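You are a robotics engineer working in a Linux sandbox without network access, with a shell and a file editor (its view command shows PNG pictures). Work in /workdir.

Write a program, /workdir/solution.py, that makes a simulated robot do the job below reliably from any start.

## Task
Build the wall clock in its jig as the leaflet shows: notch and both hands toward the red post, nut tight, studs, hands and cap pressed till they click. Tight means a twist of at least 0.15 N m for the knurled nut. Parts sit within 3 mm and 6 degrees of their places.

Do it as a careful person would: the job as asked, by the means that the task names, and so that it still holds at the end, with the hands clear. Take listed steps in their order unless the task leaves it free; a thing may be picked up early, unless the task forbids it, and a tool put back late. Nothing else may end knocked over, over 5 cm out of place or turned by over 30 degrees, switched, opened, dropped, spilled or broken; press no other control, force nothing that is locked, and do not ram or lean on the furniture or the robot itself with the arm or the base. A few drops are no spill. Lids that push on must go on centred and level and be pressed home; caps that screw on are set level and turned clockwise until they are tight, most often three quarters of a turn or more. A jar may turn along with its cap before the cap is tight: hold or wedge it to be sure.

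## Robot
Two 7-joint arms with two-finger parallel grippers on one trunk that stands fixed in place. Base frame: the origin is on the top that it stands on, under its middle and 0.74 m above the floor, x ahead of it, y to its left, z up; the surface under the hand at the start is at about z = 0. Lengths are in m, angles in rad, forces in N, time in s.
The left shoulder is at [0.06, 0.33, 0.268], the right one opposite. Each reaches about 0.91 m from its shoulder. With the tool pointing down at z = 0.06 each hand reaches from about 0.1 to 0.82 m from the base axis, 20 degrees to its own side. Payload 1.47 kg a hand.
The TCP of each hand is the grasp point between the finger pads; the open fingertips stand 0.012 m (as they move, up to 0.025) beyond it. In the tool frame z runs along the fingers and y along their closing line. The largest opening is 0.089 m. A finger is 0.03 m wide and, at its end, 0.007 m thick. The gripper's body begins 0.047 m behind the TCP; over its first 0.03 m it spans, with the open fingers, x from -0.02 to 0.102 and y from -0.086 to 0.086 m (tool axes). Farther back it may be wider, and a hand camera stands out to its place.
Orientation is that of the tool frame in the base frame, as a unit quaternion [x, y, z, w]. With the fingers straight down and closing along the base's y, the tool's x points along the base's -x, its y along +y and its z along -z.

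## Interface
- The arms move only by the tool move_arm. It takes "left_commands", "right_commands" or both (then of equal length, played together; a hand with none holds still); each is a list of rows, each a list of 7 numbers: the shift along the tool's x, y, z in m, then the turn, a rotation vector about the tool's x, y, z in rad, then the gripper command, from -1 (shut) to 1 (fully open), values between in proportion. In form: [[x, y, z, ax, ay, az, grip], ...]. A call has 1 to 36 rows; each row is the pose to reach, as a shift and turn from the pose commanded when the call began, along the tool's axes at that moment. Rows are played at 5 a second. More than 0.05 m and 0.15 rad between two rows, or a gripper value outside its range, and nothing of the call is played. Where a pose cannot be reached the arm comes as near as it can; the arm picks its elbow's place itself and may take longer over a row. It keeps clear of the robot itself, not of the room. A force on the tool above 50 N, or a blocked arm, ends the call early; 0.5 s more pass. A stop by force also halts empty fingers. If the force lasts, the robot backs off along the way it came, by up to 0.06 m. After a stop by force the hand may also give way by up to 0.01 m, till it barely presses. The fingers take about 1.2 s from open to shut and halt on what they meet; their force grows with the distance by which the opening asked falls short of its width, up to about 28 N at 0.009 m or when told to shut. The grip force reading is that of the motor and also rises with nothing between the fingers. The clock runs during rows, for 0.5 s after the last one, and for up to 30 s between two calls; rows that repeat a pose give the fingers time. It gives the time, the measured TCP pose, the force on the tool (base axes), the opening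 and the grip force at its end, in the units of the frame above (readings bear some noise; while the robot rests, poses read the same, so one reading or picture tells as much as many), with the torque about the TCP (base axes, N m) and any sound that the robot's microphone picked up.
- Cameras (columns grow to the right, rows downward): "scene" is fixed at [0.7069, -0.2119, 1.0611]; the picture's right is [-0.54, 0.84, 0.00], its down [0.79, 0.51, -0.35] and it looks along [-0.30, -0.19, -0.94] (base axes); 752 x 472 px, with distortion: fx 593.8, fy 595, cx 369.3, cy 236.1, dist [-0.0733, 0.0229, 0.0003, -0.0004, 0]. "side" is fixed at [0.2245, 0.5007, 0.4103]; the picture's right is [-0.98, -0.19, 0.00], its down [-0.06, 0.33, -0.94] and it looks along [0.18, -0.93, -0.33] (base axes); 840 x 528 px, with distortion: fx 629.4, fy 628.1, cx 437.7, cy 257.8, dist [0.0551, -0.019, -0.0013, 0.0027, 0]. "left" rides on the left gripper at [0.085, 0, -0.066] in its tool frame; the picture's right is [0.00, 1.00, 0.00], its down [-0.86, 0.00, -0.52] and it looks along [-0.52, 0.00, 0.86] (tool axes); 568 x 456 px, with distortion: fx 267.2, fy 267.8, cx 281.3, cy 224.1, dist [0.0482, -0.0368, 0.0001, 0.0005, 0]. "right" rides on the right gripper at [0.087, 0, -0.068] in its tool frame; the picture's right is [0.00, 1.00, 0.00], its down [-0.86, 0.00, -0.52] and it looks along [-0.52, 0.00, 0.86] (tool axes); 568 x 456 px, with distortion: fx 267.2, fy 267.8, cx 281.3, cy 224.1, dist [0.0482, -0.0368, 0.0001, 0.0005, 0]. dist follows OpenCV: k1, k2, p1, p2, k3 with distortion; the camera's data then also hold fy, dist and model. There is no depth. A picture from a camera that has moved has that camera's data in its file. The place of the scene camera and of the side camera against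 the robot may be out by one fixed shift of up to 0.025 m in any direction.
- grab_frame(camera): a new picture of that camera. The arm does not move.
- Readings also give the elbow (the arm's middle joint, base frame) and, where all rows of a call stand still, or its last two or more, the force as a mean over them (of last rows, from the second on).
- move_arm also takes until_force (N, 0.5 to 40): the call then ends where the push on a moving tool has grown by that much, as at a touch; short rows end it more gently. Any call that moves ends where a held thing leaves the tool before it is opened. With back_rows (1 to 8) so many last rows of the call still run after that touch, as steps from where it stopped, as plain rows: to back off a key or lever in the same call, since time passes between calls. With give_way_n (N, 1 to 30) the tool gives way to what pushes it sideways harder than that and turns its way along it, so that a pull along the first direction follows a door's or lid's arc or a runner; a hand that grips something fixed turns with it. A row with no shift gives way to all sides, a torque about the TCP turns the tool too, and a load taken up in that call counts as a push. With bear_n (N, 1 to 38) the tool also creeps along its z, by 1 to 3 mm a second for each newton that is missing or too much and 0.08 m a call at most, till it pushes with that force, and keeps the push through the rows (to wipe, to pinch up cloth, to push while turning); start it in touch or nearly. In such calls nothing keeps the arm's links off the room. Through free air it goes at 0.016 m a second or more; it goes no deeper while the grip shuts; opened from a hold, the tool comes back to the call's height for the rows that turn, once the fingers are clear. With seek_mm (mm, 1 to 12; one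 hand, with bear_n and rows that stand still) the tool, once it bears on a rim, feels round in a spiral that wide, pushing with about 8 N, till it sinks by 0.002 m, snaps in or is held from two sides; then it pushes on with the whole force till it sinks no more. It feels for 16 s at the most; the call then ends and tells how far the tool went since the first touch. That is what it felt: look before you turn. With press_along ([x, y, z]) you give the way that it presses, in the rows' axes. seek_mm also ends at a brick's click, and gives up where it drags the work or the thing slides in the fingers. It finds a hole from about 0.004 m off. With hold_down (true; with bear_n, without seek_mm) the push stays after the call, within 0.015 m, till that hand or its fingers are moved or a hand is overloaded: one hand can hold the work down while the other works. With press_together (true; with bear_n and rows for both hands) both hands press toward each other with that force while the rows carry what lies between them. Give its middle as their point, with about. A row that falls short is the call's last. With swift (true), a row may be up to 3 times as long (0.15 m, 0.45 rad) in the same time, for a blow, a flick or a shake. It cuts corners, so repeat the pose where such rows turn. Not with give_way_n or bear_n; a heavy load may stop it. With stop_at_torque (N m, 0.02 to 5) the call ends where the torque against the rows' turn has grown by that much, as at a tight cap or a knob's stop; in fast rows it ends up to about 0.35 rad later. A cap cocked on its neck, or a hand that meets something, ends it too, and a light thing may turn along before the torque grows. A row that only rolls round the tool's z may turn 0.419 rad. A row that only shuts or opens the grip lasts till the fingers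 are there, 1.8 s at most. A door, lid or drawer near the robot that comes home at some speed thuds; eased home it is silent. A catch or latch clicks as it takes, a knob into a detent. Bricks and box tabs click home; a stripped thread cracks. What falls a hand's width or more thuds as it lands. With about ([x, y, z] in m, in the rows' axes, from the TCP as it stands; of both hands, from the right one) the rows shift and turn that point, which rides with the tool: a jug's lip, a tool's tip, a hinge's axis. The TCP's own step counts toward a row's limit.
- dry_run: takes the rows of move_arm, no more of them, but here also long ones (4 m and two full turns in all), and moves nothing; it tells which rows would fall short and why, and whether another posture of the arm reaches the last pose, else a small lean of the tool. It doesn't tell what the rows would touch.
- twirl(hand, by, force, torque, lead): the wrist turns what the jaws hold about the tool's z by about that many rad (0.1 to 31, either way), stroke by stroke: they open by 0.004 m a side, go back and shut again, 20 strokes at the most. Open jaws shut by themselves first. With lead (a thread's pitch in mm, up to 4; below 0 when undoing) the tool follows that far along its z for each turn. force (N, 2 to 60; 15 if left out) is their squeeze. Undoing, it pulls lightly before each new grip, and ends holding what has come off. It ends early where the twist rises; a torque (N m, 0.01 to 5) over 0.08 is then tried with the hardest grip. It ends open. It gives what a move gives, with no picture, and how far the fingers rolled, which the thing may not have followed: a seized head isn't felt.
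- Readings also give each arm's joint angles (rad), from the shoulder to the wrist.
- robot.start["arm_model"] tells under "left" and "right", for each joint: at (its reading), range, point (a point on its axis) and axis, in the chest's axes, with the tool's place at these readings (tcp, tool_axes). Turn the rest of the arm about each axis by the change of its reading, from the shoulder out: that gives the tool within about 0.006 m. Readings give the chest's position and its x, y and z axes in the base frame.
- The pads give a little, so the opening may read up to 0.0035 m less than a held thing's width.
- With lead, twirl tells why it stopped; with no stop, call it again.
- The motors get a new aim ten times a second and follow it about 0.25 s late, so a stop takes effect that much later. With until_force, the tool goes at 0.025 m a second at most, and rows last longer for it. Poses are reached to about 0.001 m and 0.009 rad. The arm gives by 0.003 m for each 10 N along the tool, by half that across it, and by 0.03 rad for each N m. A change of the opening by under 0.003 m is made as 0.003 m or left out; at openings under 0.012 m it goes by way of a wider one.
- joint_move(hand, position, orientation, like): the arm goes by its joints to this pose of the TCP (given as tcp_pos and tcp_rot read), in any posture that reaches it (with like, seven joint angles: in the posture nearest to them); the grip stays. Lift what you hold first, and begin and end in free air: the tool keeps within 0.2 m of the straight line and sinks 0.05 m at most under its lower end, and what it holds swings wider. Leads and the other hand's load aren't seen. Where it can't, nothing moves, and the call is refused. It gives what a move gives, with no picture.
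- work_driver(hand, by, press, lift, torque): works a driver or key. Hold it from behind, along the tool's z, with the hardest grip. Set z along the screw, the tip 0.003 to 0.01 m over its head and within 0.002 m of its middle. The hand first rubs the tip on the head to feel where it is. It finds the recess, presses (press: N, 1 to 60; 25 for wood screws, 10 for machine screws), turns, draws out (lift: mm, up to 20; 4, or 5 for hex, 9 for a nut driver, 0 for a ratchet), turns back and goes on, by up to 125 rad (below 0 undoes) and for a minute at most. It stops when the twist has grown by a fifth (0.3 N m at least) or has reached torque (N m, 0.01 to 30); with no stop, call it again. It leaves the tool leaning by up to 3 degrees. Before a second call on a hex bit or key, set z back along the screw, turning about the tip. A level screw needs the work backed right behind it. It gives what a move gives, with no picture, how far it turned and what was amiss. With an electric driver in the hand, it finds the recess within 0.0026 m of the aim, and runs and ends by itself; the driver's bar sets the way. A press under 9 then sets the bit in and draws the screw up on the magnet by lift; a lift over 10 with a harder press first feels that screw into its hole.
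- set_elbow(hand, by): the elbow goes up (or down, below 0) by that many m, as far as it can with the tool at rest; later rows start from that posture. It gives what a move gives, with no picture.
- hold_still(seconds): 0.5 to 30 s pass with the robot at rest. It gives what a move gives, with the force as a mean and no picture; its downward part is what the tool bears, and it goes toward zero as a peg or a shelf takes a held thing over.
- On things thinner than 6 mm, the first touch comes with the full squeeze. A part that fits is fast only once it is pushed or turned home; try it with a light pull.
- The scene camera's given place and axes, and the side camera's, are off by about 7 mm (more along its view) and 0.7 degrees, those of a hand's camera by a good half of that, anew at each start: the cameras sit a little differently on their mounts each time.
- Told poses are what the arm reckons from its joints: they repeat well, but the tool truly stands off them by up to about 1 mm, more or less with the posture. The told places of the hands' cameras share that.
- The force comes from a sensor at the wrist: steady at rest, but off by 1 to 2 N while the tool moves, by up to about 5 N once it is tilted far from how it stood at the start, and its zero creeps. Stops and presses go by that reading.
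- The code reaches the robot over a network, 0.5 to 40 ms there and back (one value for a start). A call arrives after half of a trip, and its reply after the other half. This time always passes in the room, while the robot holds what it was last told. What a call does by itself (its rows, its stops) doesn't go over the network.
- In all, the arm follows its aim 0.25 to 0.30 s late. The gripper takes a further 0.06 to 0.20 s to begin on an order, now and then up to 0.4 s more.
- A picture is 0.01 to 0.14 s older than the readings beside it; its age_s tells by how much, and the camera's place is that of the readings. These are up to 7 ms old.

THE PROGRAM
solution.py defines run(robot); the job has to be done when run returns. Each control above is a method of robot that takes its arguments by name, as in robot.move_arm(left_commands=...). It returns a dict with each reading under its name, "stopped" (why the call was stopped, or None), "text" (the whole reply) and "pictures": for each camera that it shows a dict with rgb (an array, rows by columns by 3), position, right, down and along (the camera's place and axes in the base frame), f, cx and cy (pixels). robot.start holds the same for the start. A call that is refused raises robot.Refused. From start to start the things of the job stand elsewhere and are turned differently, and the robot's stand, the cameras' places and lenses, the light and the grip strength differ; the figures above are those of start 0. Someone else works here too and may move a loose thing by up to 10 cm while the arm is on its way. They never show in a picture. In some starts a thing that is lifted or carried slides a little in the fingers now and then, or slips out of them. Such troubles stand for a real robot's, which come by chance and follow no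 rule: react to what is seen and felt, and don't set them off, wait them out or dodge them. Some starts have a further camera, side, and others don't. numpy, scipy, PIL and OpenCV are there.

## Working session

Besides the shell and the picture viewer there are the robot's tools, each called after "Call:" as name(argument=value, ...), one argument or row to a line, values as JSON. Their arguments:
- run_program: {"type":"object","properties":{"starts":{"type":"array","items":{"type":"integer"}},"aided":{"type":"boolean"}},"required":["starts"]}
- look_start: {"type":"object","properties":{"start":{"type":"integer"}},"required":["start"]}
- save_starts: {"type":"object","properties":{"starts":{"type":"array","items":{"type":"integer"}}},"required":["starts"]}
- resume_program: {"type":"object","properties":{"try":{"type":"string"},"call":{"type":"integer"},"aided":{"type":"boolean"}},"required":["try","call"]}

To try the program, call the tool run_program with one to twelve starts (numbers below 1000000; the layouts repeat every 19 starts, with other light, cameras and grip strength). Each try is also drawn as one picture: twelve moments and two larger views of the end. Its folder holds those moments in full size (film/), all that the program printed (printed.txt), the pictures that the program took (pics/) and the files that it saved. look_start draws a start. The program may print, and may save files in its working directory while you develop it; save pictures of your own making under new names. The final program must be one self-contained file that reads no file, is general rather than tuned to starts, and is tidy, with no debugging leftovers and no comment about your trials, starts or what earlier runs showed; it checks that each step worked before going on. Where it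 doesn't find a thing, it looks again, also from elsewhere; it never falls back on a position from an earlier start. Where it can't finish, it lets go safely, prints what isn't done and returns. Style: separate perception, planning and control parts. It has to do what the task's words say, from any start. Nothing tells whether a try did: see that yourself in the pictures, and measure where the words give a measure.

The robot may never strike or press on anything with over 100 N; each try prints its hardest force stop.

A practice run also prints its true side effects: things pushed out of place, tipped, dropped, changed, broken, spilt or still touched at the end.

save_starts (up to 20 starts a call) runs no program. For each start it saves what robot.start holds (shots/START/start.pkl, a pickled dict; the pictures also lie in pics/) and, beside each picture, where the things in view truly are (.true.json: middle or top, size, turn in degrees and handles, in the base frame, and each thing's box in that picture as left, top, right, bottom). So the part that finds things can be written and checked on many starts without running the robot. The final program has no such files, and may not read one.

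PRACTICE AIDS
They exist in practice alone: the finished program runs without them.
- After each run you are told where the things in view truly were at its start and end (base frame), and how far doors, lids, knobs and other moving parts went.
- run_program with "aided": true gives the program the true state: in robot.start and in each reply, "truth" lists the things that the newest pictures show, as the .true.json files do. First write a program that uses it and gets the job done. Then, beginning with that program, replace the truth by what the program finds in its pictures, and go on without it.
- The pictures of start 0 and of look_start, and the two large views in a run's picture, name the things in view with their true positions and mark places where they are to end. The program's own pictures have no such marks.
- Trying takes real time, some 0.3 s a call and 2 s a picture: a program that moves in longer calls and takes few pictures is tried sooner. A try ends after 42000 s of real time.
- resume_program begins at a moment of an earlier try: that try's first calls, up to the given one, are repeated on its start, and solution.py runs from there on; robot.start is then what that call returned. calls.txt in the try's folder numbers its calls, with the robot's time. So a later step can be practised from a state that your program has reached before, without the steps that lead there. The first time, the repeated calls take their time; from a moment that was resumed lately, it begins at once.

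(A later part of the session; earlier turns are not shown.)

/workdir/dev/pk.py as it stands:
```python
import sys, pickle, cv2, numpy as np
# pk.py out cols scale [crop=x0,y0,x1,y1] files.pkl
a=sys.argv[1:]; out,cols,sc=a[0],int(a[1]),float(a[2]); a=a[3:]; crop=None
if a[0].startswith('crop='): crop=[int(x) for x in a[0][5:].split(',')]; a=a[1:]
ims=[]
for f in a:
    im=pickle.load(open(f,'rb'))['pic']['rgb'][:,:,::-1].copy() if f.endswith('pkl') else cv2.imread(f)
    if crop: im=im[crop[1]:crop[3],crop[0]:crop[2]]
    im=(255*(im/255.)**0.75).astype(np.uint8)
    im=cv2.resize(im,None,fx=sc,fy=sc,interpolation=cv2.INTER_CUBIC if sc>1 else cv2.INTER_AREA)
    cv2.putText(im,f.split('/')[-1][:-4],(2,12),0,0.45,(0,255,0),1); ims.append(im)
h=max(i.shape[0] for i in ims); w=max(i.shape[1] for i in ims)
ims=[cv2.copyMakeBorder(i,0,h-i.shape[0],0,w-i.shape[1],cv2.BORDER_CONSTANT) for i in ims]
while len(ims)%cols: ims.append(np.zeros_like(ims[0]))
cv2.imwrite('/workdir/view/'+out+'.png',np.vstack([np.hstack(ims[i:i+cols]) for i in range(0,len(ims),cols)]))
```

```bash
cd /workdir && sed -n 1,330p src/50_job.py
```

```text
# ======================================================================================================================
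# The job
# ======================================================================================================================

def find_jig(arms, pictures):
    """A first guess at the jig's pose. Where it doesn't show, the hands go up, turn and look again."""
    for _ in range(5):
        found = []
        for camera, picture in pictures.items():
            view = View(picture, tool=arms[camera].pose if camera in arms else None)
            score, pose = search([view], JIG_MARKS, (-0.1, -0.85), (0.9, 0.85), np.arange(36) * np.pi / 18)[0]
            found.append((score + 0.2 * (camera in arms and score > 0.6), pose, view))
        score, pose, view = max(found, key=lambda result: result[0])
        log('jig', score, pose[:2, 3], np.degrees(yaw_of(pose)))  #DBG
        if score > 0.6:
            turns = np.radians(np.arange(-9, 10))
            return search([view], JIG_MARKS, (-0.02, -0.02), (0.02, 0.02), turns, pose, 0.002)[0][1]
        for arm in arms.values():
            outward = np.sign(arm.kinematics.shoulder[1])
            arm.move(turned(shifted(arm.aim, 0.03 * Z), arm.aim[:3, 3], 0.6 * outward * Z), until_force=8)
            arm.wait()
        pictures = {camera: arms["left"].picture(camera) for camera in pictures}
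    raise Trouble("the jig was not found")


def park(idle, working, bench):
    """Takes the idle arm out of the way and enters it on the bench's map."""
    shoulder = idle.kinematics.shoulder
    centres, radii = working.kinematics.balls(working.posture, gripper_balls(FULL_OPENING)[-12:])
    bench.other_arm = [Ball(centre, radius + 0.02) for centre, radius in zip(centres[0], radii)]
    bench.other_arm.append(Box.spanning(bench.jig, (0.41, -2, 0), (1, 2, 2)))  # the jig's turn is not yet well known
    poses = [hand_down(shoulder * (1, 1, 0) + 0.21 * heading(yaw) + 0.55 * Z, yaw + np.pi + turn)
             for yaw in np.radians(np.arange(-90, 91, 10)) for turn in (-0.8, 0.0, 0.8)]
    gaps = np.array([np.linalg.norm(pose[:3, 3] - place(bench.jig, (0, -0.25, 0.3))) for pose in poses])
    Rig(idle, bench).go([[pose] for pose in poses], 0.02, 3 * np.maximum(0.65 - gaps, 0))
    centres, radii = idle.kinematics.balls(idle.posture, np.array([(0, 0, z, 0.11) for z in (-0.05, -0.15, -0.25)]))
    bench.other_arm = [Ball(*ball) for ball in zip(centres[0], radii)] + [Column(shoulder, 0.1, 0, 0.37)]
    working.reply = idle.reply


class Job:
    """The steps of the leaflet. Each raises Trouble if it has not worked, and may then be tried again."""

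    HOVER = SHAFT_TIP + 0.022  # height of a part's underside while it is lined up with the shaft
    TIGHT = 0.22  # N m
    ATTEMPTS = 7

    def __init__(self, robot):
        self.robot = robot
        self.arm = self.bench = self.rig = self.scout = None
        self.due = None  # the part that is on its way to the shaft
        self.entry = None  # the hole into which the level hand has last set a stud
        self.faults = []

    def steps(self):
        return [("finding the jig and the parts", self.get_bearings),
                ("making room", self.make_room),
                ("measuring the shaft", lambda: self.scout.sight_shaft(MOVEMENT_TOP + 0.003)),
                ("the hanger", lambda: self.mount_flat(HANGER)),
                ("the rubber washer", lambda: self.mount_flat(RUBBER)),
                ("the clock face", self.mount_face),
                ("the brass washer", lambda: self.mount_flat(BRASS)),
                ("putting the nut on", lambda: self.lay_on(NUT)),
                ("tightening the nut", self.tighten_nut),
                *[(f"hour stud {number}", partial(self.mount_stud, number)) for number in range(1, 5)],
                ("the hour hand", lambda: self.mount_hand(HOUR)),
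                ("the minute hand", lambda: self.mount_hand(MINUTE)),
                ("the cap", self.mount_cap)]

    # Preparing

    def get_bearings(self):
        """Finds the jig, picks the arm that works, calibrates its camera and finds the other things."""
        if self.arm is None:
            arms = {side: Arm(self.robot, side) for side in ("left", "right")}
            self.bench = bench = Bench(find_jig(arms, self.robot.start["pictures"]))
            self.arm, idle = sorted(arms.values(), key=lambda arm: np.linalg.norm(arm.kinematics.shoulder - bench.jig[:3, 3]))
            self.rig = Rig(self.arm, bench)
            self.scout = Scout(self.rig)
            _watch_over(self)  #DBG
            park(idle, self.arm, bench)
            self.arm.set_opening(0.03)
        self.scout.take_stock(self.scout.calibrate())

    def make_room(self):
        """Moves the loose parts away that the hand would run into, or that the mounted face would cover."""
        bench = self.bench
        pinch = self.choose_pinch()
        passes = [(tool, Pinch.OPENING) for tool in pinch.chain(bench.face, bench.face_seat)]
        passes += [(grasp.tool, grasp.width + grasp.gap) for part, pose in bench.waiting.items()
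                   for grasp in part_grasps(part, pose, bench.things(part))[:2]]
        bench.reserve(passes)
        tries = {}
        for _ in range(30):
            items = [item for item in bench.loose if bench.in_the_way(item) and tries.get(item, 0) < 6]
            if not items:
                return
            item = min(items, key=lambda item: tries.get(item, 0))
            tries[item] = tries.get(item, 0) + 1
            try:
                if self.still_there(item) and bench.in_the_way(item):
                    self.lay_aside(item)
            except Trouble:
                log('TROUBLE making room')  #DBG
                self.recover()

    def choose_pinch(self):
        """The best way to take the face to the jig. If there is none, the face is first turned on its stand."""
        rig, bench = self.rig, self.bench

        def rate(chains):
            return rig.rate(chains, 0.002, Pinch.OPENING, bench.room() + bench.things(bench.face) + bench.other_arm)[0]

        pinches = [Pinch(angle, side) for angle in np.radians(np.arange(20, 341, 5)) for side in (1, -1)]
        reachable = np.isfinite(rate([pinch.ending(bench.face_seat) for pinch in pinches]))
        pinches = [pinches[index] for index in np.flatnonzero(reachable)]
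        for _ in range(4):
            self.scout.measure_face()
            chains = [pinch.chain(bench.face, bench.face_seat) for pinch in pinches]
            costs = rate(chains)
            if np.isfinite(costs).any():
                costs += [2.0 * bench.crowding(chain, Pinch.OPENING) for chain in chains]
                log('pinch', np.degrees(pinches[np.argmin(costs)].angle), pinches[np.argmin(costs)].side, np.sort(costs)[:5])  #DBG
                return pinches[np.argmin(costs)]
            turns = np.radians([20, -20, 30, -30, 40, -40, 55, -55, 75, -75, 110, -110, 150, -150])
            counts = np.array([np.isfinite(rate([pinch.chain(bench.face @ flat_pose(0, 0, turn), bench.face_seat)
                                                 for pinch in pinches])).sum() for turn in turns])
            log('turn', counts)  #DBG
            if not counts.any():
                break
            self.turn_face([np.clip(turns[index], -1, 1) for index in np.argsort(np.abs(turns) - counts) if counts[index]])
        raise Trouble("the arm cannot take the face by its rim")

    def turn_face(self, angles):
        """Turns the face on its stand, with a finger in its notch, by one of these angles, earlier ones first."""
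        arm, face = self.arm, self.bench.face
        arm.set_opening(0.05)
        ways = list(itertools.product(angles, (1, -1), (0, np.pi), (0.0, 0.3, -0.3)))
        chains = [[notch_hook(face, share * angle, height, *way) for share, height in ((0, 0.02), (0.5, 0.007), (1, 0.007))]
                  for angle, *way in ways]
        bias = np.array([0.3 * angles.index(angle) + 8 * abs(lean) for angle, _, _, lean in ways])
        angle, *way = ways[self.rig.reach(chains, "the notch of the face", margin=0.002, bias=bias)]
        arm.move(notch_hook(face, 0, 0.004, *way), until_force=5)
        if arm.move(notch_hook(face, 0, -0.007, *way), stride=0.002, until_force=3):
            arm.play([notch_hook(face, share * angle, -0.007, *way) for share in np.linspace(0, 1, 18)[1:]])
        arm.shift(0.035 * Z)

    # Loose parts

    def still_there(self, item):
        """Measures a loose part; if it has gone, finds it again and tells that it had."""
        if self.scout.confirm(item):
            return True
        self.scout.look_for(item.body, item.centre)
        return False

    def take_item(self, item, grasps, margin, bias=0.0):
        """Takes a loose part in the best of the grasps and tells whether the arm could reach any."""
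        rig, bench = self.rig, self.bench
        approached = rig.approach(grasps, item, margin, bias)
        if approached is None:
            return False
        index, views = approached
        pose, mismatch = relocate_item(views, item, rig.screens() + bench.neighbours(item)) or (item.pose, 0.0)
        log('relocate', mm((pose - item.pose)[:3, 3]), np.degrees(turn_of(pose @ inverse(item.pose))), mismatch)  #DBG
        _tell(rig, item.body, pose)  #DBG
        if mismatch > 1.5 * MISMATCH_LIMIT:
            raise Trouble(f"the {item.body.name} has moved")
        try:
            rig.take(grasps[index].following(item.pose, pose), item.body, pose)
        finally:
            if rig.has_taken:
                bench.loose.remove(item)
        return True

    def lay_aside(self, item):
        """Puts a loose part down at an open spot, in the way in which it has to be taken to be mounted."""
        bench = self.bench
        solids = bench.obstacles(item) + self.arm.planner.no_hand_zone
        grasps = [grasp for gap in (0.008, 0.004, 0.002) for grasp in shifting_grasps(item, bench.level_under(item), gap, solids)]
        if not self.take_item(item, grasps, 0.0, 0.6 * righting_costs(grasps, item.body, item.pose)):
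            raise Trouble(f"the fingers cannot get at a {item.body.name}")
        self.put_away()

    def put_away(self):
        """Sets what the hand holds down at an open spot, turned toward the way in which it can be mounted."""
        rig, bench, thing, held = self.rig, self.bench, self.rig.load.thing, self.rig.load.held
        rig.rise(0.06)
        spots = bench.free_spots(rig.load_pose[:3, 3], self.arm.kinematics.shoulder)[:40:4]
        ways = setting_down(thing, held)
        options = [(flat_pose(*spot[:2], yaw) @ tool, rank + 0.1 * order) for order, spot in enumerate(spots) for yaw in ALL_ROUND[::2]
                   for rank, (_, tool) in enumerate(ways)]
        tools, bias = map(np.array, zip(*options))
        if isinstance(thing, Body):
            later = rig.rate([regrasp(thing, tool @ held).chain() for tool in tools], 0.0, thing.width + 0.011)[0]
            bench.loose.append(Item(thing, rig.set_down(tools, bias=np.minimum(later, 12) + bias)))
        else:
            pose = rig.set_down(tools, bias=bias)
            rig.rise(0.06)
            self.scout.look_for(thing, pose[:3, 3])

    def fetch(self, body):
        """Gets a loose part into the hand, in a grasp in which it can be mounted."""
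        bench = self.bench
        for _ in range(5):
            if not any(item.body is body for item in bench.loose):
                self.scout.look_for(body)
            item = max((item for item in bench.loose if item.body is body), key=bench.readiness)
            item.attempts += 1
            if not self.still_there(item):
                continue
            if self.take_item(item, mounting_grasps(item, bench.level_under(item)), 0.002):
                self.rig.rise(0.06)
                return
            self.lay_aside(item)
        raise Trouble(f"no {body.name} could be taken")

    # Parts that go on the shaft

    def take_part(self, part):
        """Gets a flat part into the hand, and tells whether it can be mounted in that grasp."""
        rig, bench = self.rig, self.bench
        if part not in bench.waiting:
            self.scout.look_for(part)
        guess = bench.waiting[part]
        astray = bool(np.abs(guess - bench.board @ flat_pose(*part.slot, RIDGE_TOP))[:3, 3].max() > 0.003)
        grasps = part_grasps(part, guess, bench.obstacles(part), astray)
        later = np.array([min(rig.rate(self.shaft_chains(part, inverse(grasp.tool) @ guess)[::3], 0.0, grasp.width)[0]) for grasp in grasps])
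        costs = np.minimum(later, 20 + righting_costs(grasps, part, guess) if astray else np.inf)
        approached = rig.approach(grasps, part, -0.001, costs)
        if approached is None:
            if astray:
                del bench.waiting[part]
            raise Trouble(f"the arm found no way to the {part.name}")
        index, views = approached
        spreads = (0.003, 0.003, 0.001, 1e-6, 1e-6, 0.04 if part.blade else 1e-6)
        pose, support = fit_outline(views, part_outline(part, guess[2, 2] < 0), guess, (), spreads, 7)
        log('part', part.name, mm(place(inverse(guess), pose[:3, 3])), np.degrees(yaw_of(inverse(guess) @ pose)), support, 'lean', np.degrees(np.arccos(-grasps[index].tool[2, 2])), 'cost', grasps[index].cost, later[index])  #DBG
        _tell(rig, part, pose)  #DBG
        if support < (0.4 if astray else 0.5):
            rig.rise(guess[2, 3] + 0.08)
            self.scout.track(part)
            raise Trouble(f"the {part.name} has moved")
        if bench.dial is None:
            self.scout.align_scene_camera()
        try:
            rig.take(grasps[index].following(guess, pose), part, pose, squeeze=0.0185 if part is RUBBER else 0.0)
        finally:
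            if rig.has_taken:
                del bench.waiting[part]
        rig.rise(max(0.07, guess[2, 3] + 0.045))
        return np.isfinite(later[index])

    def shaft_chains(self, part, held):
        """The ways for the tool to bring a part, held like this, down over the shaft."""
        return [[self.bench.shaft @ flat_pose(0, 0, turn, z) @ inverse(held) for z in (self.HOVER, SHAFT_TIP + 0.008)]
                for turn in ([0.0] if part.blade else ALL_ROUND)]

    def thread(self, part):
        """Lowers the part in the hand over the shaft, and gives the wrist's reading from before it touched."""
        rig, bench = self.rig, self.bench
        turn = ALL_ROUND[rig.reach(self.shaft_chains(part, rig.load.held), "the shaft", margin=0.002)]
        rig.check_load(look=part is RUBBER)
        if part in (HOUR, MINUTE):
            self.scout.sight_held_hand()
        search = HoleSearch(shaft_barriers(part.hole, part.seat), (0.0005, 0.0005, 0.0), 0.0012 if part is CAP else 0.0025)
        self.arm.wait(0.5)
        unloaded = self.arm.wrench
        rig.insert(bench.shaft @ flat_pose(0, 0, turn, part.seat), search, SHAFT_TIP + 0.003, doubt=0.0013 * (part is not HANGER))
        return unloaded

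    def aim_hand(self, part):
        """Turns the clock hand that the fingers hold or bear on until it is seen to point straight; tells if it does."""
        rig, arm, seat = self.rig, self.arm, self.bench.seat(part)
        hub = seat[:3, 3] + 0.001 * Z if rig.load is None else rig.load_pose[:3, 3]
        for _ in range(4):
            skew, cover = locate_blade(rig.view(), shifted(seat, hub - seat[:3, 3]), part)
            log('in hand', part.name, [0, 0, float(np.degrees(skew))], cover, 'aim', rig.load is None)  #DBG
            _tell(rig, part, seat)  #DBG
            if cover < BLADE_COVER or abs(skew) < np.radians(1.2):
                return cover >= BLADE_COVER
            arm.move(turned(arm.aim, hub, -skew * Z), swing=0.04, rest=1)
        return False

    def lay_on(self, part):
        """Brings a part onto the shaft, unless it is there already."""
        self.due = part
        if part not in self.bench.stack:
            if part in BODIES:
                self.fetch(BODIES[part])
            elif not self.take_part(part):
                self.put_away()
                raise Trouble(f"the {part.name} had to be turned first")
            unloaded = self.thread(part)
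            if part in (HOUR, MINUTE) and not self.has_clicked and self.aim_hand(part):
                self.arm.press(unloaded, 0.001)
                self.arm.touch(-0.004 * Z)
            self.rig.release(0.012 if part is NUT else 0.006)
            self.bench.stack.append(part)

    def check_on_shaft(self, part):
        """Makes sure by sight that a part lies on its seat, and tells by how much it is turned there."""
        for _ in range(3):
            self.rig.rise(SHAFT_TIP + 0.015)
            error, support = self.scout.measure_seated(part)
            if support < 0.3 or np.linalg.norm(error[:2, 3]) > 0.006:
                if self.has_clicked:
                    return 0.0
                self.write_off(part)
            if place(error, -0.02 * X)[2] < 0.006 or part not in (HANGER, RUBBER, BRASS):
                return yaw_of(error) + 0.4 * error[2, 1]  # the hanger's edge rides up on the rib to which it is turned
            self.push_down(part, yaw_of(error))
        raise Trouble(f"the {part.name} is stuck on the thread")

    def push_down(self, part, turn):
        """Pushes a part that hangs cocked on the thread down to its seat, with a finger on either side of the shaft."""
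        arm, seat = self.arm, self.bench.seat(part)
        top = seat[:3, 3] + (part.height + 0.003) * Z
        tools = [fingers_at(top, yaw_of(seat) + turn + yaw) for yaw in (0, np.pi)]
        arm.set_opening(0.012)
        tool = tools[self.rig.reach([[shifted(tool, 0.055 * Z)] for tool in tools], f"the {part.name}")]
        arm.settle(shifted(tool, 0.043 * Z), 0.005 * Z, 0.0004)
        for force in (4, 7, 10):
            arm.touch((tool - arm.aim)[2, 3] * Z, force, 0.0015)
            log('push', force, mm((arm.pose - tool)[:3, 3]))  #DBG
            if 'peek' in _LOG: _LOG['peek']('push')  #DBG
            if arm.pose[2, 3] < tool[2, 3] + 0.004:
                return
```

```bash
cd /workdir && sed -n 330,660p src/50_job.py
```

```text
                return
        arm.seek()
        log('push seek', mm((arm.pose - tool)[:3, 3]))  #DBG

    def write_off(self, part):
        """A part that is not on the shaft after all has to be searched for."""
        self.bench.stack.remove(part)
        self.rig.dropped = BODIES.get(part, part), self.bench.shaft[:3, 3]
        raise Trouble(f"the {part.name} does not lie on its seat")

    def mount_flat(self, part):
        self.lay_on(part)
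        if abs(self.straighten(part)) > SKEW_LIMIT:
            raise Trouble(f"the {part.name} does not point to the red post")

    def straighten(self, part):
        """Turns a part that lies loose on the shaft toward the red post, and tells by how much it is still off."""
        for _ in range(3):
            error = self.check_on_shaft(part)
            if abs(error) < np.radians(2.5):
                return error
            self.turn_on_shaft(part, error)
        return self.check_on_shaft(part)

    def turn_on_shaft(self, part, error):
        """Takes hold of a part that lies askew on its seat, and turns it straight."""
        rig, arm, seat = self.rig, self.arm, self.bench.seat(part)
        hub = make_pose((part.grips[0], 0, max(part.tips, 0.0) + 0.002))
        ways = [[seat @ flat_pose(0, 0, turn) @ hub @ fingers_at(np.zeros(3), yaw) for turn in (error, 0.0)] for yaw in (0, np.pi)]
        arm.set_opening(2 * part.radius + 0.008)
        askew, straight = ways[rig.reach([[shifted(way[0], 0.05 * Z)] for way in ways], f"the {part.name}")]
        arm.settle(shifted(askew, 0.025 * Z), 0.005 * Z, 0.0004)
        arm.touch(-0.025 * Z, stride=0.002)
        arm.set_opening(0)
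        arm.move(shifted(straight, (arm.aim - askew)[2, 3] * Z), swing=0.05, about=place(inverse(askew), seat[:3, 3]), stop_at_torque=0.15)
        arm.set_opening(2 * part.radius + 0.006)

    def mount_face(self):
        self.due = FACE
        if self.bench.dial is None:
            self.lay_face()
        self.check_face()

    def lay_face(self):
        """Takes the face off its stand by the rim and lowers it over the shaft and the red post."""
        rig, arm, bench = self.rig, self.arm, self.bench
        pinch = self.choose_pinch()
        self.scout.align_scene_camera()
        face, seat = bench.face, bench.face_seat
        arm.set_opening(Pinch.OPENING)
        chain = pinch.chain(face, seat)
        rig.reach([chain], "the rim of the face", margin=0.002, solids=bench.obstacles(face))
        arm.move(pinch.scoop(face, 0), stride=0.003, until_force=4)
        if np.linalg.norm((arm.pose - pinch.scoop(face, 0))[:3, 3]) > 0.005:
            arm.move(chain[0])
            raise Trouble("the fingers ran into the rim of the face")
        arm.play([pinch.scoop(face, share) for share in np.linspace(0, 1, 13)[1:]])
        arm.set_opening(0)
        arm.wait(0.5)
        if not 0.002 < arm.opening < 0.008:
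            arm.set_opening(Pinch.OPENING)
            arm.play([pinch.scoop(face, share) for share in np.linspace(1, 0, 13)[1:]])
            arm.move(chain[0])
            raise Trouble("the fingers missed the rim of the face")
        arm.lost_load = False
        rig.load = Load(FACE, inverse(pinch.tool(np.eye(4))) @ make_pose(-FACE_THICKNESS * Z), arm.opening, arm.pose)
        arm.move(chain[3], stride=0.012, swing=0.04)
        rig.check_load()
        arm.move(chain[5], stride=0.02, swing=0.06, about=rig.load.held[:3, 3])
        rig.check_load()
        self.scout.sight_held_face()
        post = (RED_POST_TOP + 0.001, RED_POST[0], NOTCH_HALF_WIDTH - RED_POST_RADIUS)
        barriers = shaft_barriers(FACE.hole, FACE.seat) + [post]
        rig.insert(seat, HoleSearch(barriers, (0.0008, 0.0008, 0.007), 0.0115), SHAFT_TIP + 0.004, force=1.5, tries=16)
        rig.release()
        arm.move(arm.aim @ make_pose(-0.026 * Z), stride=0.005)
        arm.shift(0.07 * Z)
        bench.seat_face()

    def check_face(self):
        bench = self.bench
        dial, support = self.scout.measure_dial(self.rig.look_twice(bench.jig[:3, 3] + 0.11 * Z, 0.18, (1.3, 1.1)))
        _tell(self.rig, 'face', dial)  #DBG
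        error = inverse(shifted(bench.face_seat, FACE_THICKNESS * Z)) @ dial
        if support < 0.5 or np.linalg.norm(error[:3, 3]) > 0.0035 or np.linalg.norm(turn_of(error)) > 0.05:
            raise Trouble("the face does not lie on its seat")
        bench.dial = flat_pose(*dial[:2, 3], yaw_of(dial), bench.dial[2, 3])

    def straddle_nut(self):
        """Brings the open fingers round the nut, just above the face; twirling lets the hand drift."""
        arm, point = self.arm, self.bench.shaft[:3, 3] + (self.bench.dial[2, 3] + 0.003) * Z
        if arm.opening < NUT_BODY.width + 0.008:
            arm.set_opening(NUT_BODY.width + 0.012)
        tool = fingers_at(point, yaw_of(arm.pose))
        if np.linalg.norm((arm.pose - tool)[:3, 3]) > 0.01:
            tools = [fingers_at(point, yaw) for yaw in ALL_ROUND]
            chains = [[shifted(tool, 0.04 * Z), shifted(tool, 0.002 * Z)] for tool in tools]
            tool = tools[self.rig.reach(chains, "the nut", margin=0.001)]
        arm.move(tool, until_force=5)

    def tighten_nut(self):
        """Runs the nut down until the twist rises, and tries it once more with the wrist."""
        arm = self.arm
        self.lay_on(NUT)
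        for _ in range(12):
            self.straddle_nut()
            arm.call("twirl", None, hand=arm.side, by=9, torque=self.TIGHT)
            if arm.reply["stopped"] and "twist" in arm.reply["stopped"]:
                arm.set_opening(0)
                arm.wait(0.5)
                gripped = abs(arm.opening - NUT_BODY.width) < 0.004
                before = arm.pose  #DBG
                twist = arm.line(arm.aim @ make_pose(turn=0.25 * Z), swing=0.015)
                stopped = arm.play(twist, stop_at_torque=0.19)["stopped"]
                log('nut check', gripped, stopped, np.degrees(turn_of(inverse(before) @ arm.pose)), arm.reading('wrist_torque'))  #DBG
                arm.set_opening(NUT_BODY.width + 0.01)
                if gripped and stopped:
                    self.check_on_shaft(NUT)
                    self.check_face()
                    return
        self.check_on_shaft(NUT)
        raise Trouble("the nut did not get tight")

    def mount_hand(self, part):
        """A hand is pressed home while the fingers keep it straight; if it slides in them, it is pressed from above."""

        def aim():
            self.arm.shift(-0.001 * Z)
            self.aim_hand(part)

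        self.lay_on(part)
        if not self.has_clicked:
            self.straighten(part)
            self.press_on_shaft(part, 0.008, yaw_of(self.bench.shaft) + np.array([0, np.pi]), aim)
        if abs(self.check_on_shaft(part)) > SKEW_LIMIT:
            self.faults.append(f"the {part.name} does not point to the red post")

    def mount_cap(self):
        self.lay_on(CAP)
        self.press_on_shaft(CAP, 0.0, yaw_of(self.arm.aim) + ALL_ROUND)
        self.check_on_shaft(CAP)

    def press_on_shaft(self, part, opening, yaws, on_touch=None):
        self.rig.rise(SHAFT_TIP + 0.015)
        top = self.bench.shaft[:3, 3] + (part.seat + part.height + 0.001) * Z
        tools = [hand_down(top + fingertip(opening) * Z, yaw) for yaw in yaws]
        if not self.click(f"the {part.name}", tools, opening, top, on_touch=on_touch):
            self.write_off(part)

    @property
    def has_clicked(self):
        """Whether a click has been heard since the latest part was taken."""
        return self.arm.snaps > self.rig.snaps_at_take

    def click(self, name, tools, opening, point, share=0.0, on_touch=None):
        """Presses a part until it clicks, unless it has clicked on its way in. Tells whether the fingers met it."""
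        for more in (1.0, 1.2, 1.35):
            if not self.has_clicked and not self.rig.press_home(tools, opening, point, more * share, on_touch):
                return False
        if not self.has_clicked:
            self.faults.append(f"{name} did not click")
            log('UNCLICKED', name)  #DBG
        return True

    # Studs. They lie on their sides, so a level hand sets them in; it reaches only some holes, and a hand
    # from above takes them on from there.

    def mount_stud(self, count):
        """Gets the studs in the face up to this count."""
        bench = self.bench
        if len(bench.studs) < count:
            self.enter_stud()
        else:
            self.check_stud()
        if bench.studs[-1] == self.entry and count < 4:
            self.move_stud()
        self.press_stud(bench.studs[-1])
        self.rig.view(); _tell(self.rig, STUD_BODY, bench.hole(bench.studs[-1]))  #DBG

    def enter_stud(self):
        """Sets a loose stud into the open hole that a level hand reaches best."""
        rig, bench = self.rig, self.bench
        self.fetch(STUD_BODY)
        held = rig.load.held
        rig.load.held = held @ flat_pose(0, 0, np.pi * (held[2, 0] > 0))
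        rig.view(); _tell(rig, STUD_BODY, rig.load_pose)  #DBG
        ways = list(itertools.product(bench.open_holes, np.radians(np.arange(-60, 61, 12))))
        chains = [[bench.hole(*way) @ make_pose((back, 0, height)) @ inverse(rig.load.held)
                   for back, height in ((0.03, 0.022), (0, 0.02), (0, 0.004))] for way in ways]
        self.entry, turn = ways[rig.reach(chains, "a hole for a stud", margin=0.001, solids=bench.obstacles(spare=0.025))]
        dial, support = self.scout.measure_dial([rig.view()])
        _tell(rig, STUD_BODY, rig.load_pose)  #DBG
        shift = place(dial, STUD_HOLES[self.entry]) - bench.hole(self.entry)[:3, 3] if support > 0.5 else np.zeros(3)
        self.arm.move(shifted(bench.hole(self.entry, turn), 0.017 * Z) @ inverse(rig.load.held))
        self.set_stud(self.entry, shifted(bench.hole(self.entry, turn), shift), 0.0006)

    def press_stud(self, index):
        """The studs lie beyond the posts that bear the face, so one finger holds it down while the other presses."""
        height, span = STUD_BODY.height + 0.0008, FULL_OPENING + FINGER_THICKNESS
        top = self.bench.hole(index) @ make_pose(height * Z)
        chords = [top @ flat_pose(0, 0, skew) @ make_pose(turn=-height / span * Y) for skew in (-0.44, 0.44)]
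        tools = [chord @ hand_down((-FULL_OPENING / 2 - 0.001, 0, fingertip(FULL_OPENING)), side * np.pi / 2)
                 for chord in chords for side in (1, -1)]
        if not self.click(f"the stud at {3 * (4 - index)} o'clock", tools, FULL_OPENING, top[:3, 3], 0.52):
            raise Trouble("the fingers did not meet the stud")

    def set_stud(self, index, seat, spread):
        search = HoleSearch([(seat[2, 3] + STUD_PIN, 0.0, 0.0008)], (spread, spread, 0.0))
        self.rig.insert(seat, search, seat[2, 3] + STUD_PIN + 0.003, doubt=STUD_PIN)
        self.rig.release()
        self.bench.studs.append(index)
        self.arm.shift(0.03 * Z)
        self.check_stud()

    def check_stud(self):
        """Makes sure by sight that the latest stud stands in its hole; if not, it has to be searched for."""
        bench = self.bench
        if not self.scout.sees_stud(bench.studs[-1]):
            self.rig.dropped = STUD_BODY, bench.hole(bench.studs.pop())[:3, 3]
            raise Trouble("a stud did not stay in its hole")

    def move_stud(self):
        """Takes the latest stud from above out of its hole and sets it into another."""
        rig, arm, bench = self.rig, self.arm, self.bench
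        source, target = bench.studs[-1], bench.open_holes[0]
        pose, way = shifted(bench.hole(source), 0.001 * Z), (bench.hole(target) - bench.hole(source))[:3, 3]
        grasps = [Grasp(fingers_at(pose[:3, 3] + 0.002 * Z, yaw), STUD_BODY.width, 0.012, spare=None) for yaw in ALL_ROUND + yaw_of(pose)]
        arm.set_opening(grasps[0].width + grasps[0].gap)
        chains = [[grasp.back(0.04), shifted(grasp.back(0.045), way), shifted(grasp.back(0.001), way)] for grasp in grasps]
        grasp = grasps[rig.reach(chains, "a stud in the face", margin=0.001)]
        rig.view(); _tell(rig, STUD_BODY, pose)  #DBG
        try:
            rig.take(grasp, STUD_BODY, pose)
        finally:
            if rig.has_taken:
                bench.studs.pop()
        rig.rise(SHAFT_TIP + 0.016)
        arm.shift(way)
        rig.check_load()
        self.set_stud(target, shifted(pose, way - 0.001 * Z), 0.0004)

    # The whole

    def retrieve(self, thing, point):
        """Finds what has been lost at a point; a part that was lost over the shaft may have fallen into place."""
        bench, part = self.bench, self.due
        if thing is BODIES.get(part, part) and np.linalg.norm((point - bench.shaft[:3, 3])[:2]) < 0.015:
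            if part is FACE:
                bench.seat_face()
                return
            error, support = self.scout.measure_seated(part)
            if support > 0.55 and np.linalg.norm(error[:2, 3]) < 0.006 and error[2, 3] > -0.0012:
                bench.stack.append(part)
                return
        if isinstance(thing, Body):
            self.scout.missing.append(thing)
        if thing is not FACE:
            self.scout.look_for(thing, point)

    def empty_hand(self):
        """Sets down what the hand holds: a flat part goes back to where it lay if it can, the rest to an open spot."""
        rig = self.rig
        for attempt in range(4):
            rig.rise(SHAFT_TIP + 0.025)
            if rig.load is None:
                return
            thing = rig.load.thing
            with suppress(Trouble):
                if thing is FACE:
                    rig.set_down([rig.load.origin])
                elif isinstance(thing, Body) or attempt > 0:
                    self.put_away()
                else:
                    self.bench.waiting[thing] = rig.set_down([rig.load.origin])
        if rig.load is not None:
            raise Trouble(f"the {rig.load.thing.name} could not be set down")

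    def recover(self):
        """After a step has failed: puts down what the hand holds, lifts it clear and finds what has been dropped."""
        rig = self.rig
        self.empty_hand()
        if rig.dropped is not None:
            (thing, point), rig.dropped = rig.dropped, None
            log('DROPPED', thing.name, 'at', mm(place(inverse(self.bench.jig), point)))  #DBG
            self.arm.wait(2); self.arm.set_opening(0.03); rig.look_twice(point * (1, 1, 0) + 0.04 * Z, 0.24, (1.35, 1.1)); _tell(rig, thing, make_pose(point))  #DBG
            self.retrieve(thing, point)

    def stand_clear(self):
        """Leaves the hand empty and well above the clock."""
        with suppress(Trouble, self.robot.Refused):
            self.empty_hand()
        if self.rig.load is not None:
            self.rig.let_go()
        self.rig.rise(0.2)

    def persist(self, step):
        """Tries a step until it works. If it never does, tells what went wrong last."""
        reason = None
        for _ in range(self.ATTEMPTS):
            try:
                if reason is not None and self.rig is not None:
                    self.recover()
                step()
                return None
            except Exception as trouble:  # whatever went wrong, the hand has to let go safely
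                log('TROUBLE', trouble, '' if isinstance(trouble, Trouble) else traceback.format_exc())  #DBG
                if _LOG.get('strict'): raise  #DBG
                reason = str(trouble)
        return reason

    def build(self):
        """Does the steps in turn, and tells what is not done."""
        steps = self.steps()
        for number, (name, step) in enumerate(steps):
            if not _LOG.get('from', 0) <= number <= _LOG.get('to', 99): continue  #DBG
            _save(self, number, name)  #DBG
            reason = self.persist(step)
            if reason is not None:
                self.faults += [f"{name}: {reason}"] + [later for later, _ in steps[number + 1:]]
                break
        if self.rig is not None:
            self.stand_clear()
        return self.faults


def run(robot):
    for shortfall in Job(robot).build():
        print("Not done:", shortfall)
```

```bash
cd /workdir && cat src/45_rig.py
```

```text
class Rig:
    """The working arm with its camera and its load, moving among the things on the bench."""

    SIGHTING_OFFSETS = [(-0.05, 0, 0), (-0.03, 0.04, 0), (-0.03, -0.04, 0), (0, 0.045, 0), (0, -0.045, 0), (0, 0, -0.01)]

    def __init__(self, arm, bench):
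        self.arm, self.bench = arm, bench
        self.mount = np.eye(4)
        self.load = None
        self.dropped = None  # what has slipped out, and where
        self.snaps_at_take = 0
        self.misses = []  # the grasps in which the fingers have failed to get a thing
        self.berth = 0.006  # the room that the hand leaves when it comes up to a part from the side

    @property
    def load_pose(self):
        return self.arm.pose @ self.load.held

    @property
    def has_taken(self):
        """Whether the last grasp has lifted its thing, even if that has since slipped out."""
        return self.load is not None or self.dropped is not None

    def balls(self, opening=None):
        balls = gripper_balls(self.arm.opening if opening is None else opening)
        return balls if self.load is None else np.r_[balls, self.load.balls()]

    def rate(self, chains, margin=0.004, opening=None, solids=None):
        """For each chain of poses, the cost of passing it, and the postures along it."""
        solids = self.bench.obstacles() if solids is None else solids
        if not len(chains):
            return np.zeros(0), []
        rated = self.arm.planner.postures(chains, self.balls(opening), solids, self.arm.posture, margin, 0.1 if self.load else 0.03)
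        return np.array([cost for cost, _ in rated]), [postures for _, postures in rated]

    def travel(self, posture, pose, roam):
        """Goes through free air to a pose, in this posture, and tells whether it got there."""
        arm = self.arm
        for _ in range(2):
            route = arm.planner.path(arm.posture, posture, self.balls(), self.bench.obstacles(), bool(self.load), roam)
            if route is None:
                log('no path', roam)  #DBG
                return False
            arrived = arm.follow(route, pose)
            self.check_load()
            if arm.reply["stopped"]:
                self.bench.surprises.append(Ball(arm.pose[:3, 3] + 0.05 * unit((pose - arm.pose)[:3, 3]), 0.03))
                raise Trouble("the arm ran into something")
            if arrived:
                return True
        return False

    def go(self, chains, margin=0.004, bias=0.0, opening=None, solids=None, roam=True):
        """Goes to the start of the best chain of poses that the arm can pass, and tells which it is, or None.

        It makes a detour only if it can't get to any of the best in a plain way."""
        costs, postures = self.rate(chains, margin, opening, solids)
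        best = list(np.argsort(costs + bias)[:min(4, np.isfinite(costs).sum())])
        for roaming, index in list(itertools.product(sorted({False, roam}), best)):
            if index in best and self.travel(postures[index][0], chains[index][0], roaming):
                if len(chains[index]) == 1 or self.arm.can_pass(chains[index][1:]):
                    return index
                best.remove(index)
        log('NO WAY', len(chains), np.isfinite(costs).sum())  #DBG
        return None

    def reach(self, chains, place_name, **options):
        index = self.go(chains, **options)
        if index is None:
            raise Trouble(f"the arm found no way to {place_name}")
        return index

    def withdraw(self, target, stride):
        """Goes straight to a pose in free air, even if the report of a lost load cuts the move short."""
        if not self.arm.move(target, stride) and self.arm.lost_load:
            self.arm.move(target, stride)

    def rise(self, height):
        """Lifts the tool until the fingertips stand at least at this height."""
        missing = height - lowest_corner(self.arm.aim)
        if missing > 0.002:
            self.withdraw(shifted(self.arm.aim, missing * Z), 0.02)

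    # Looking

    def view(self):
        self.arm.wait(0.5)
        view = View(self.arm.picture(), self.mount, self.arm.pose, self.arm.opening)
        _snap(self, _caller())  #DBG
        return view

    def arm_solids(self):
        """The whole arm as it stands, for the pictures of a fixed camera."""
        centres, radii = self.arm.kinematics.balls(self.arm.posture, gripper_balls(self.arm.opening)[-23:])
        return self.arm.planner.own_base + self.bench.other_arm + [Ball(*ball) for ball in zip(centres[0], radii)]

    def screens(self, but=None):
        """What may hide a thing from the hand camera."""
        return self.bench.room()[1:4] + self.bench.things(but) + self.bench.other_arm + self.arm.planner.own_base

    def look_at(self, target, distance, azimuths=ALL_ROUND, elevations=(1.3,)):
        """A view of a target from one of these directions, earlier elevations preferred, or None."""
        screens = [solid for solid in self.screens() if solid.distance(target) > 0.0045]
        for farther, lower in ((0.0, 0.0), (0.05, 0.2), (0.1, 0.2)):
            options = [(viewpoint(target, distance + farther, azimuth, elevation - lower), 0.4 * rank)
                       for rank, elevation in enumerate(elevations) for azimuth in azimuths]
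            options = [option for option in options if not hidden(screens, place(option[0], CAMERA_PLACE), target[None], 0.004)[0]]
            if self.go([[pose] for pose, _ in options], 0.008, np.array([bias for _, bias in options])) is not None:
                return self.view()
        return None

    def look_twice(self, target, distance, elevations):
        """Views of a target from two sides, as far as the arm gets there."""
        first = self.look_at(target, distance, ALL_ROUND, elevations)
        if first is None:
            return []
        second = self.look_at(target, distance, other_sides(first, target), elevations)
        return [first] if second is None else [first, second]

    # Taking and setting down

    def sighting_ways(self, grasp, solids):
        """Straight ways to above a grasp from where its part looks different; the last comes from above."""
        balls = gripper_balls(grasp.width + grasp.gap)
        ways = [[grasp.back(0.025 + 0.03 * share) @ make_pose(share * np.array(offset)) for share in (1, 0.8, 0.6, 0.4, 0.2)]
                for offset in self.SIGHTING_OFFSETS]
        rooms = [min((distance_to(solids, place(tool, balls[:, :3])) - balls[:, 3]).min() for tool in way) for way in ways]
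        return [way for way, room in zip(ways[:-1], rooms) if room > self.berth] + ways[-1:]

    def approach(self, grasps, but, margin, bias=0.0):
        """Brings the open hand over the best of the grasps. Gives its index and two views of the part, or None."""
        solids = self.bench.obstacles(but)
        costs = np.array([grasp.cost + 3 * sum(map(grasp.likeness, self.misses)) for grasp in grasps]) + bias
        for opening in {grasp.width + grasp.gap for grasp in grasps}:
            group = [index for index, grasp in enumerate(grasps) if grasp.width + grasp.gap == opening]
            costs[group] += self.rate([grasps[index].chain() for index in group], margin, opening, solids)[0]
        for index in np.argsort(costs)[:min(3, np.isfinite(costs).sum())]:
            grasp = grasps[index]
            self.arm.set_opening(grasp.width + grasp.gap)
            chains = [way + grasp.chain() for way in self.sighting_ways(grasp, solids)]
            log('sighting ways', len(chains))  #DBG
            if self.go(chains, margin, 0.3 * np.arange(len(chains)), grasp.width + grasp.gap, solids) is not None:
                aside = self.view()
                if not self.arm.move(grasp.back(0.025), until_force=6):
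                    self.misses.append(grasp)
                    self.berth += 0.005
                    raise Trouble("the hand met something on its way to a part")
                return index, [aside, self.view()]
        return None

    def take(self, grasp, thing, pose, squeeze=0.0):
        """Lowers the hand into a grasp, shuts it to the opening `squeeze` and lifts the thing that lies at the pose."""
        arm, way, surface = self.arm, grasp.way, grasp.spare is not None
        self.misses.append(grasp)
        arm.settle(grasp.back(0.015), -0.005 * way, 0.0004)
        short = 0.015
        for _ in range(2):
            touched = arm.touch((short + 0.005 * surface) * way, 2.5 if surface else 4, 0.002)
            short = (grasp.tool[:3, 3] - arm.pose[:3, 3]) @ way
            if short < 0.0025:
                break
        log('  take: touched', touched, 'short', mm(short))  #DBG
        if short > 0.0025:
            arm.move(grasp.back(0.04))
            raise Trouble(f"the fingers met something above the {thing.name}")
        if surface and (grasp.spare or not touched):
            arm.shift(-(grasp.spare if touched else 0.005) * way)
        for _ in range(3):
            arm.set_opening(squeeze)
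            if not arm.reply["stopped"]:
                break
            arm.set_opening(grasp.width + grasp.gap)
        arm.wait(0.5)
        origin, caught = arm.pose, -0.0035 < arm.opening - grasp.width < 0.0025
        if caught:
            arm.lost_load = False
            self.misses.pop()
            self.load, self.snaps_at_take = Load(thing, squared(inverse(origin) @ pose), arm.opening, origin), arm.snaps
            log('  held', mm((inverse(origin) @ pose)[:3, 3]), mm(arm.opening))  #DBG
        else:
            arm.set_opening(grasp.width + grasp.gap)
        self.withdraw(grasp.back(0.035), 0.012)
        if not caught:
            raise Trouble(f"the fingers missed the {thing.name}")
        self.check_load()

    def check_load(self, look=False):
        """Raises Trouble if what the hand held has left it, or has turned in it.

        The opening tells little about the soft rubber washer, so that is looked for, on any doubt or on request."""
        arm, load = self.arm, self.load
        if load is None or not (look or arm.lost_load or arm.opening < load.width - 0.0017):
            return
        if not look:
            arm.wait(1.5)
        if load.thing is RUBBER and shows_rubber(self.view(), self.load_pose):
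            arm.lost_load, load.width = False, arm.opening
            return
        arm.lost_load = False
        if arm.opening > arm.asked_opening + 0.003:
            load.width = arm.opening
            raise Trouble(f"the {load.thing.name} turned in the fingers")
        self.dropped, self.load = (load.thing, self.load_pose[:3, 3]), None
        raise Trouble(f"the {load.thing.name} slipped out of the fingers")

    def release(self, gap=0.008):
        width, self.load = self.load.width, None
        self.arm.set_opening(width + gap)
        self.arm.lost_load = False

    def set_down(self, tools, solids=None, bias=0.0):
        """Puts the load down with the tool at the best of these poses, and tells where it then lies."""
        chains = [[tool @ make_pose(-0.04 * Z), shifted(tool, 0.006 * Z)] for tool in tools]
        tool = tools[self.reach(chains, "a place to set its load down", margin=0.0, bias=bias, solids=solids)]
        self.arm.move(shifted(tool, 0.008 * Z), until_force=5)
        self.arm.touch(-0.011 * Z, 2.5)
        self.check_load()
        pose = self.load_pose
        self.release()
        self.arm.move(self.arm.aim @ make_pose(-0.04 * Z))
        return pose

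    def topple(self, part, pose):
        """Tips a flat part that stands on its rim over onto its underside, with the shut fingers."""
        top = pose[:3, 3] + 0.4 * part.radius * Z
        ways = [[fingers_at(top + behind * pose[:3, 2], yaw_of(pose) + turn) for behind in (0.023, 0.001)] for turn in (0, np.pi)]
        self.arm.set_opening(0)
        start, end = ways[self.reach([[shifted(way[0], 0.04 * Z), *way] for way in ways], f"the {part.name}", margin=0.001)]
        self.arm.move(start, until_force=4)
        self.arm.move(end, stride=0.002, until_force=4)
        self.arm.shift(0.04 * Z)

    def let_go(self):
        """The last resort: lowers the load onto whatever lies below it and opens the fingers there."""
        self.arm.touch(-lowest_corner(self.arm.aim) * Z, stride=0.005)
        self.release()
        self.arm.move(self.arm.aim @ make_pose(-0.04 * Z))

    # Fitting

    def insert(self, seat, search, start, force=2.5, doubt=None, tries=9):
        """Lowers the load from the height `start` to its seat, trying offsets until it has passed all barriers.

        With `doubt` the tool feels round for the hole, unless the load is through by that much already."""
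        arm, offset = self.arm, np.zeros(3)
        for _ in range(tries):
            above = seat @ flat_pose(*offset, start - seat[2, 3])
            arm.settle(above @ inverse(self.load.held), 0.004 * Z, about=self.load.held[:3, 3])
            self.check_load()
            landed = inverse(seat) @ self.load_pose
            for _ in range(3):
                touched = arm.touch((seat[2, 3] - 0.002 - self.load_pose[2, 3]) * Z, force)
                height = self.load_pose[2, 3]
                near_seat = search.is_through(height) and height < seat[2, 3] + 0.008
                if not touched or search.explains(height) or near_seat:
                    break
            log('  insert', self.load.thing.name, 'offset', mm(landed[:2, 3]), round(np.degrees(yaw_of(landed)), 2), 'stop', mm(height), touched)  #DBG
            if doubt and not search.is_through(height + doubt):
                arm.seek()
                log('  seek', mm((inverse(seat) @ self.load_pose)[:2, 3]), mm(self.load_pose[2, 3]))  #DBG
            self.check_load()
            if search.is_through(self.load_pose[2, 3]) and np.linalg.norm((self.load_pose - seat)[:2, 3]) < 0.0065:
                return
            if 'peek' in _LOG: _LOG['peek']('stopped')  #DBG
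            offset = search.stopped((*landed[:2, 3], yaw_of(landed)), height)
            arm.shift((start - self.load_pose[2, 3]) * Z, stride=0.005)
        raise Trouble(f"the {self.load.thing.name} did not go on")

    def press_home(self, tools, opening, point, share, on_touch):
        """Presses with the fingertips, which touch at each of these tool poses.

        The push acts on the line that lies by `share` of the way from the tool's axis to the point.
        `on_touch` is called, if given, before it begins. Tells whether the fingers met anything."""
        arm, snaps = self.arm, self.arm.snaps
        arm.set_opening(opening)
        nearest = min(tools, key=lambda tool: np.linalg.norm(turn_of(inverse(tool) @ arm.aim)))
        step = inverse(nearest) @ arm.aim
        if np.linalg.norm(step[:2, 3]) > 0.005 or np.linalg.norm(turn_of(step)) > 0.3:
            chains = [[shifted(tool, 0.035 * Z), shifted(tool, 0.016 * Z)] for tool in tools]
            nearest = tools[self.reach(chains, "a part that is to be pressed", margin=0.001)]
        arm.settle(shifted(nearest, 0.014 * Z), 0.005 * Z, 0.0004)
        unloaded = arm.wrench
        for _ in range(2):
            touched = arm.touch((nearest[2, 3] - 0.004 - arm.aim[2, 3]) * Z, 2.5)
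            if not touched or arm.pose[2, 3] < nearest[2, 3] + 0.003:
                break
        log('  press from', mm(arm.pose[:3, 3] - nearest[:3, 3]), touched)  #DBG
        if touched:
            if on_touch and arm.snaps == snaps:
                on_touch()
            arm.press(unloaded, 0.006, share * place(inverse(nearest), point)[1])
        arm.move(shifted(nearest, 0.03 * Z))
        return touched or arm.snaps > snaps
```

```bash
cd /workdir && ls runs/059_start254/pics | awk -F_ '$1>=965 && $1<=976' ; ls runs/059_start254 | head -40; tail -5 runs/059_start254/log.txt | cut -c1-200
```

```text
967_left.json
967_left.png
0006_calibrate.pkl
0009_calibrate.pkl
0012_calibrate.pkl
0015_calibrate.pkl
0018_calibrate.pkl
0022_survey.pkl
0027_survey.pkl
0031_survey.pkl
0035_survey.pkl
0039_survey.pkl
0044_survey.pkl
0050_survey.pkl
0054_survey.pkl
0058_survey.pkl
0064_measure_face.pkl
0067_measure_face.pkl
0071_confirm.pkl
0075_confirm.pkl
0081_approach.pkl
0084_approach.pkl
0101_sight_shaft.pkl
0104_sight_shaft.pkl
0109_approach.pkl
0112_approach.pkl
0113_scene.pkl
0130_sight_shaft.pkl
0133_sight_shaft.pkl
0138_approach.pkl
0141_approach.pkl
0142_scene.pkl
0152_check_load.pkl
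0165_sight_shaft.pkl
0168_sight_shaft.pkl
0171_measure_face.pkl
0174_measure_face.pkl
0175_scene.pkl
0187_heldface.pkl
0199_stopped.pkl
0210_stopped.pkl
0217_stopped.pkl
[1231 1882 2699]     move_arm  p [383.5 179.1 155.6]  F [ 0.9 -0.6 -1.5] w 0.0 
[1232 1883 2700]     move_arm  p [383.6 178.9 225.7]  F [ 0.9 -0.6 -1.6] w 0.0 
[1232 1883 2700] NOT DONE the minute hand: the arm found no way to the minute hand
[1232 1883 2700] NOT DONE the cap
[1232 1883 2700] END
```

```bash
cd /workdir && ls runs/059_start254 | awk -F_ '$1>=965' | tr '\n' ' '; grep -n "stray\|TROUBLE\|topple" runs/059_start254/log.txt | cut -c1-200; python3 dev/pk.py a254 2 1.5 runs/059_start254/097*_enter_part.pkl runs/059_start254/102*_enter_part.pkl
```

```text
0965_survey.pkl 0968_survey.pkl 0971_enter_part.pkl 0974_enter_part.pkl 0977_survey.pkl 0980_survey.pkl 0984_survey.pkl 0987_survey.pkl 0991_survey.pkl 0995_survey.pkl 0999_survey.pkl 1004_survey.pkl 1010_survey.pkl 1014_survey.pkl 1018_survey.pkl 1022_enter_part.pkl 1025_enter_part.pkl 1028_survey.pkl 1031_survey.pkl 1035_survey.pkl 1038_survey.pkl 1042_survey.pkl 1046_survey.pkl 1050_survey.pkl 1055_survey.pkl 1061_survey.pkl 1065_survey.pkl 1069_survey.pkl 1073_enter_part.pkl 1076_enter_part.pkl 1079_survey.pkl 1082_survey.pkl 1086_survey.pkl 1089_survey.pkl 1093_survey.pkl 1096_survey.pkl 1100_survey.pkl 1105_survey.pkl 1111_survey.pkl 1115_survey.pkl 1119_survey.pkl 1124_enter_part.pkl 1127_enter_part.pkl 1130_survey.pkl 1133_survey.pkl 1137_survey.pkl 1140_survey.pkl 1144_survey.pkl 1148_survey.pkl 1152_survey.pkl 1157_survey.pkl 1163_survey.pkl 1167_survey.pkl 1171_survey.pkl 1175_enter_part.pkl 1178_enter_part.pkl 1182_survey.pkl 1185_survey.pkl 1189_survey.pkl 1192_survey.pkl 1197_survey.pkl 1200_survey.pkl 1204_survey.pkl 1209_survey.pkl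 1213_survey.pkl 1217_survey.pkl 1222_survey.pkl 1227_enter_part.pkl 1230_enter_part.pkl 1233_end.pkl calls.txt film film.png log.txt pics printed.txt solution.py state_01.pk state_02.pk state_03.pk state_04.pk state_05.pk state_06.pk state_07.pk state_08.pk state_09.pk state_10.pk state_11.pk state_12.pk state_13.pk state_14.pk 346:[329 493 777] TROUBLE the clock face did not go on 
1032:[951 1489 2424] TROUBLE the minute hand slipped out of the fingers 
1060:[974 1515 2443] stray minute hand [ 44.73 -92.87   9.81] [-0.116  -0.2975 -0.9476] 0.7272727272727273 1.0 0.96
1062:[974 1515 2444] TROUBLE the arm found no way to the minute hand 
1115:[1025 1586 2491] stray minute hand [ 45.32 -92.99  10.34] [-0.1392 -0.3004 -0.9436] 0.814935064935065 1.0 1.45
1117:[1025 1586 2492] TROUBLE the arm found no way to the minute hand 
1170:[1076 1661 2543] stray minute hand [ 44.55 -92.3   11.59] [-0.0519 -0.2547 -0.9656] 0.6948051948051948 1.0 3.02
1172:[1076 1661 2543] TROUBLE the arm found no way to the minute hand 
1225:[1127 1730 2590] stray minute hand [ 45.64 -92.55  11.74] [-0.1744 -0.3464 -0.9217] 0.8862745098039215 0.6 2.62
1227:[1127 1730 2591] TROUBLE the arm found no way to the minute hand 
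1280:[1178 1804 2640] stray minute hand [ 40.78 -89.81  12.31] [0.0462 0.1279 0.9907] 0.5 0.95 4.2
1285:[1179 1806 2641] TROUBLE the arm found no way to the minute hand 
1338:[1230 1880 2696] stray minute hand [ 45.09 -92.99  10.27] [-0.2205 -0.332  -0.9171] 0.8865979381443299 0.8375 1.13
1340:[1230 1880 2697] TROUBLE the arm found no way to the minute hand 
```

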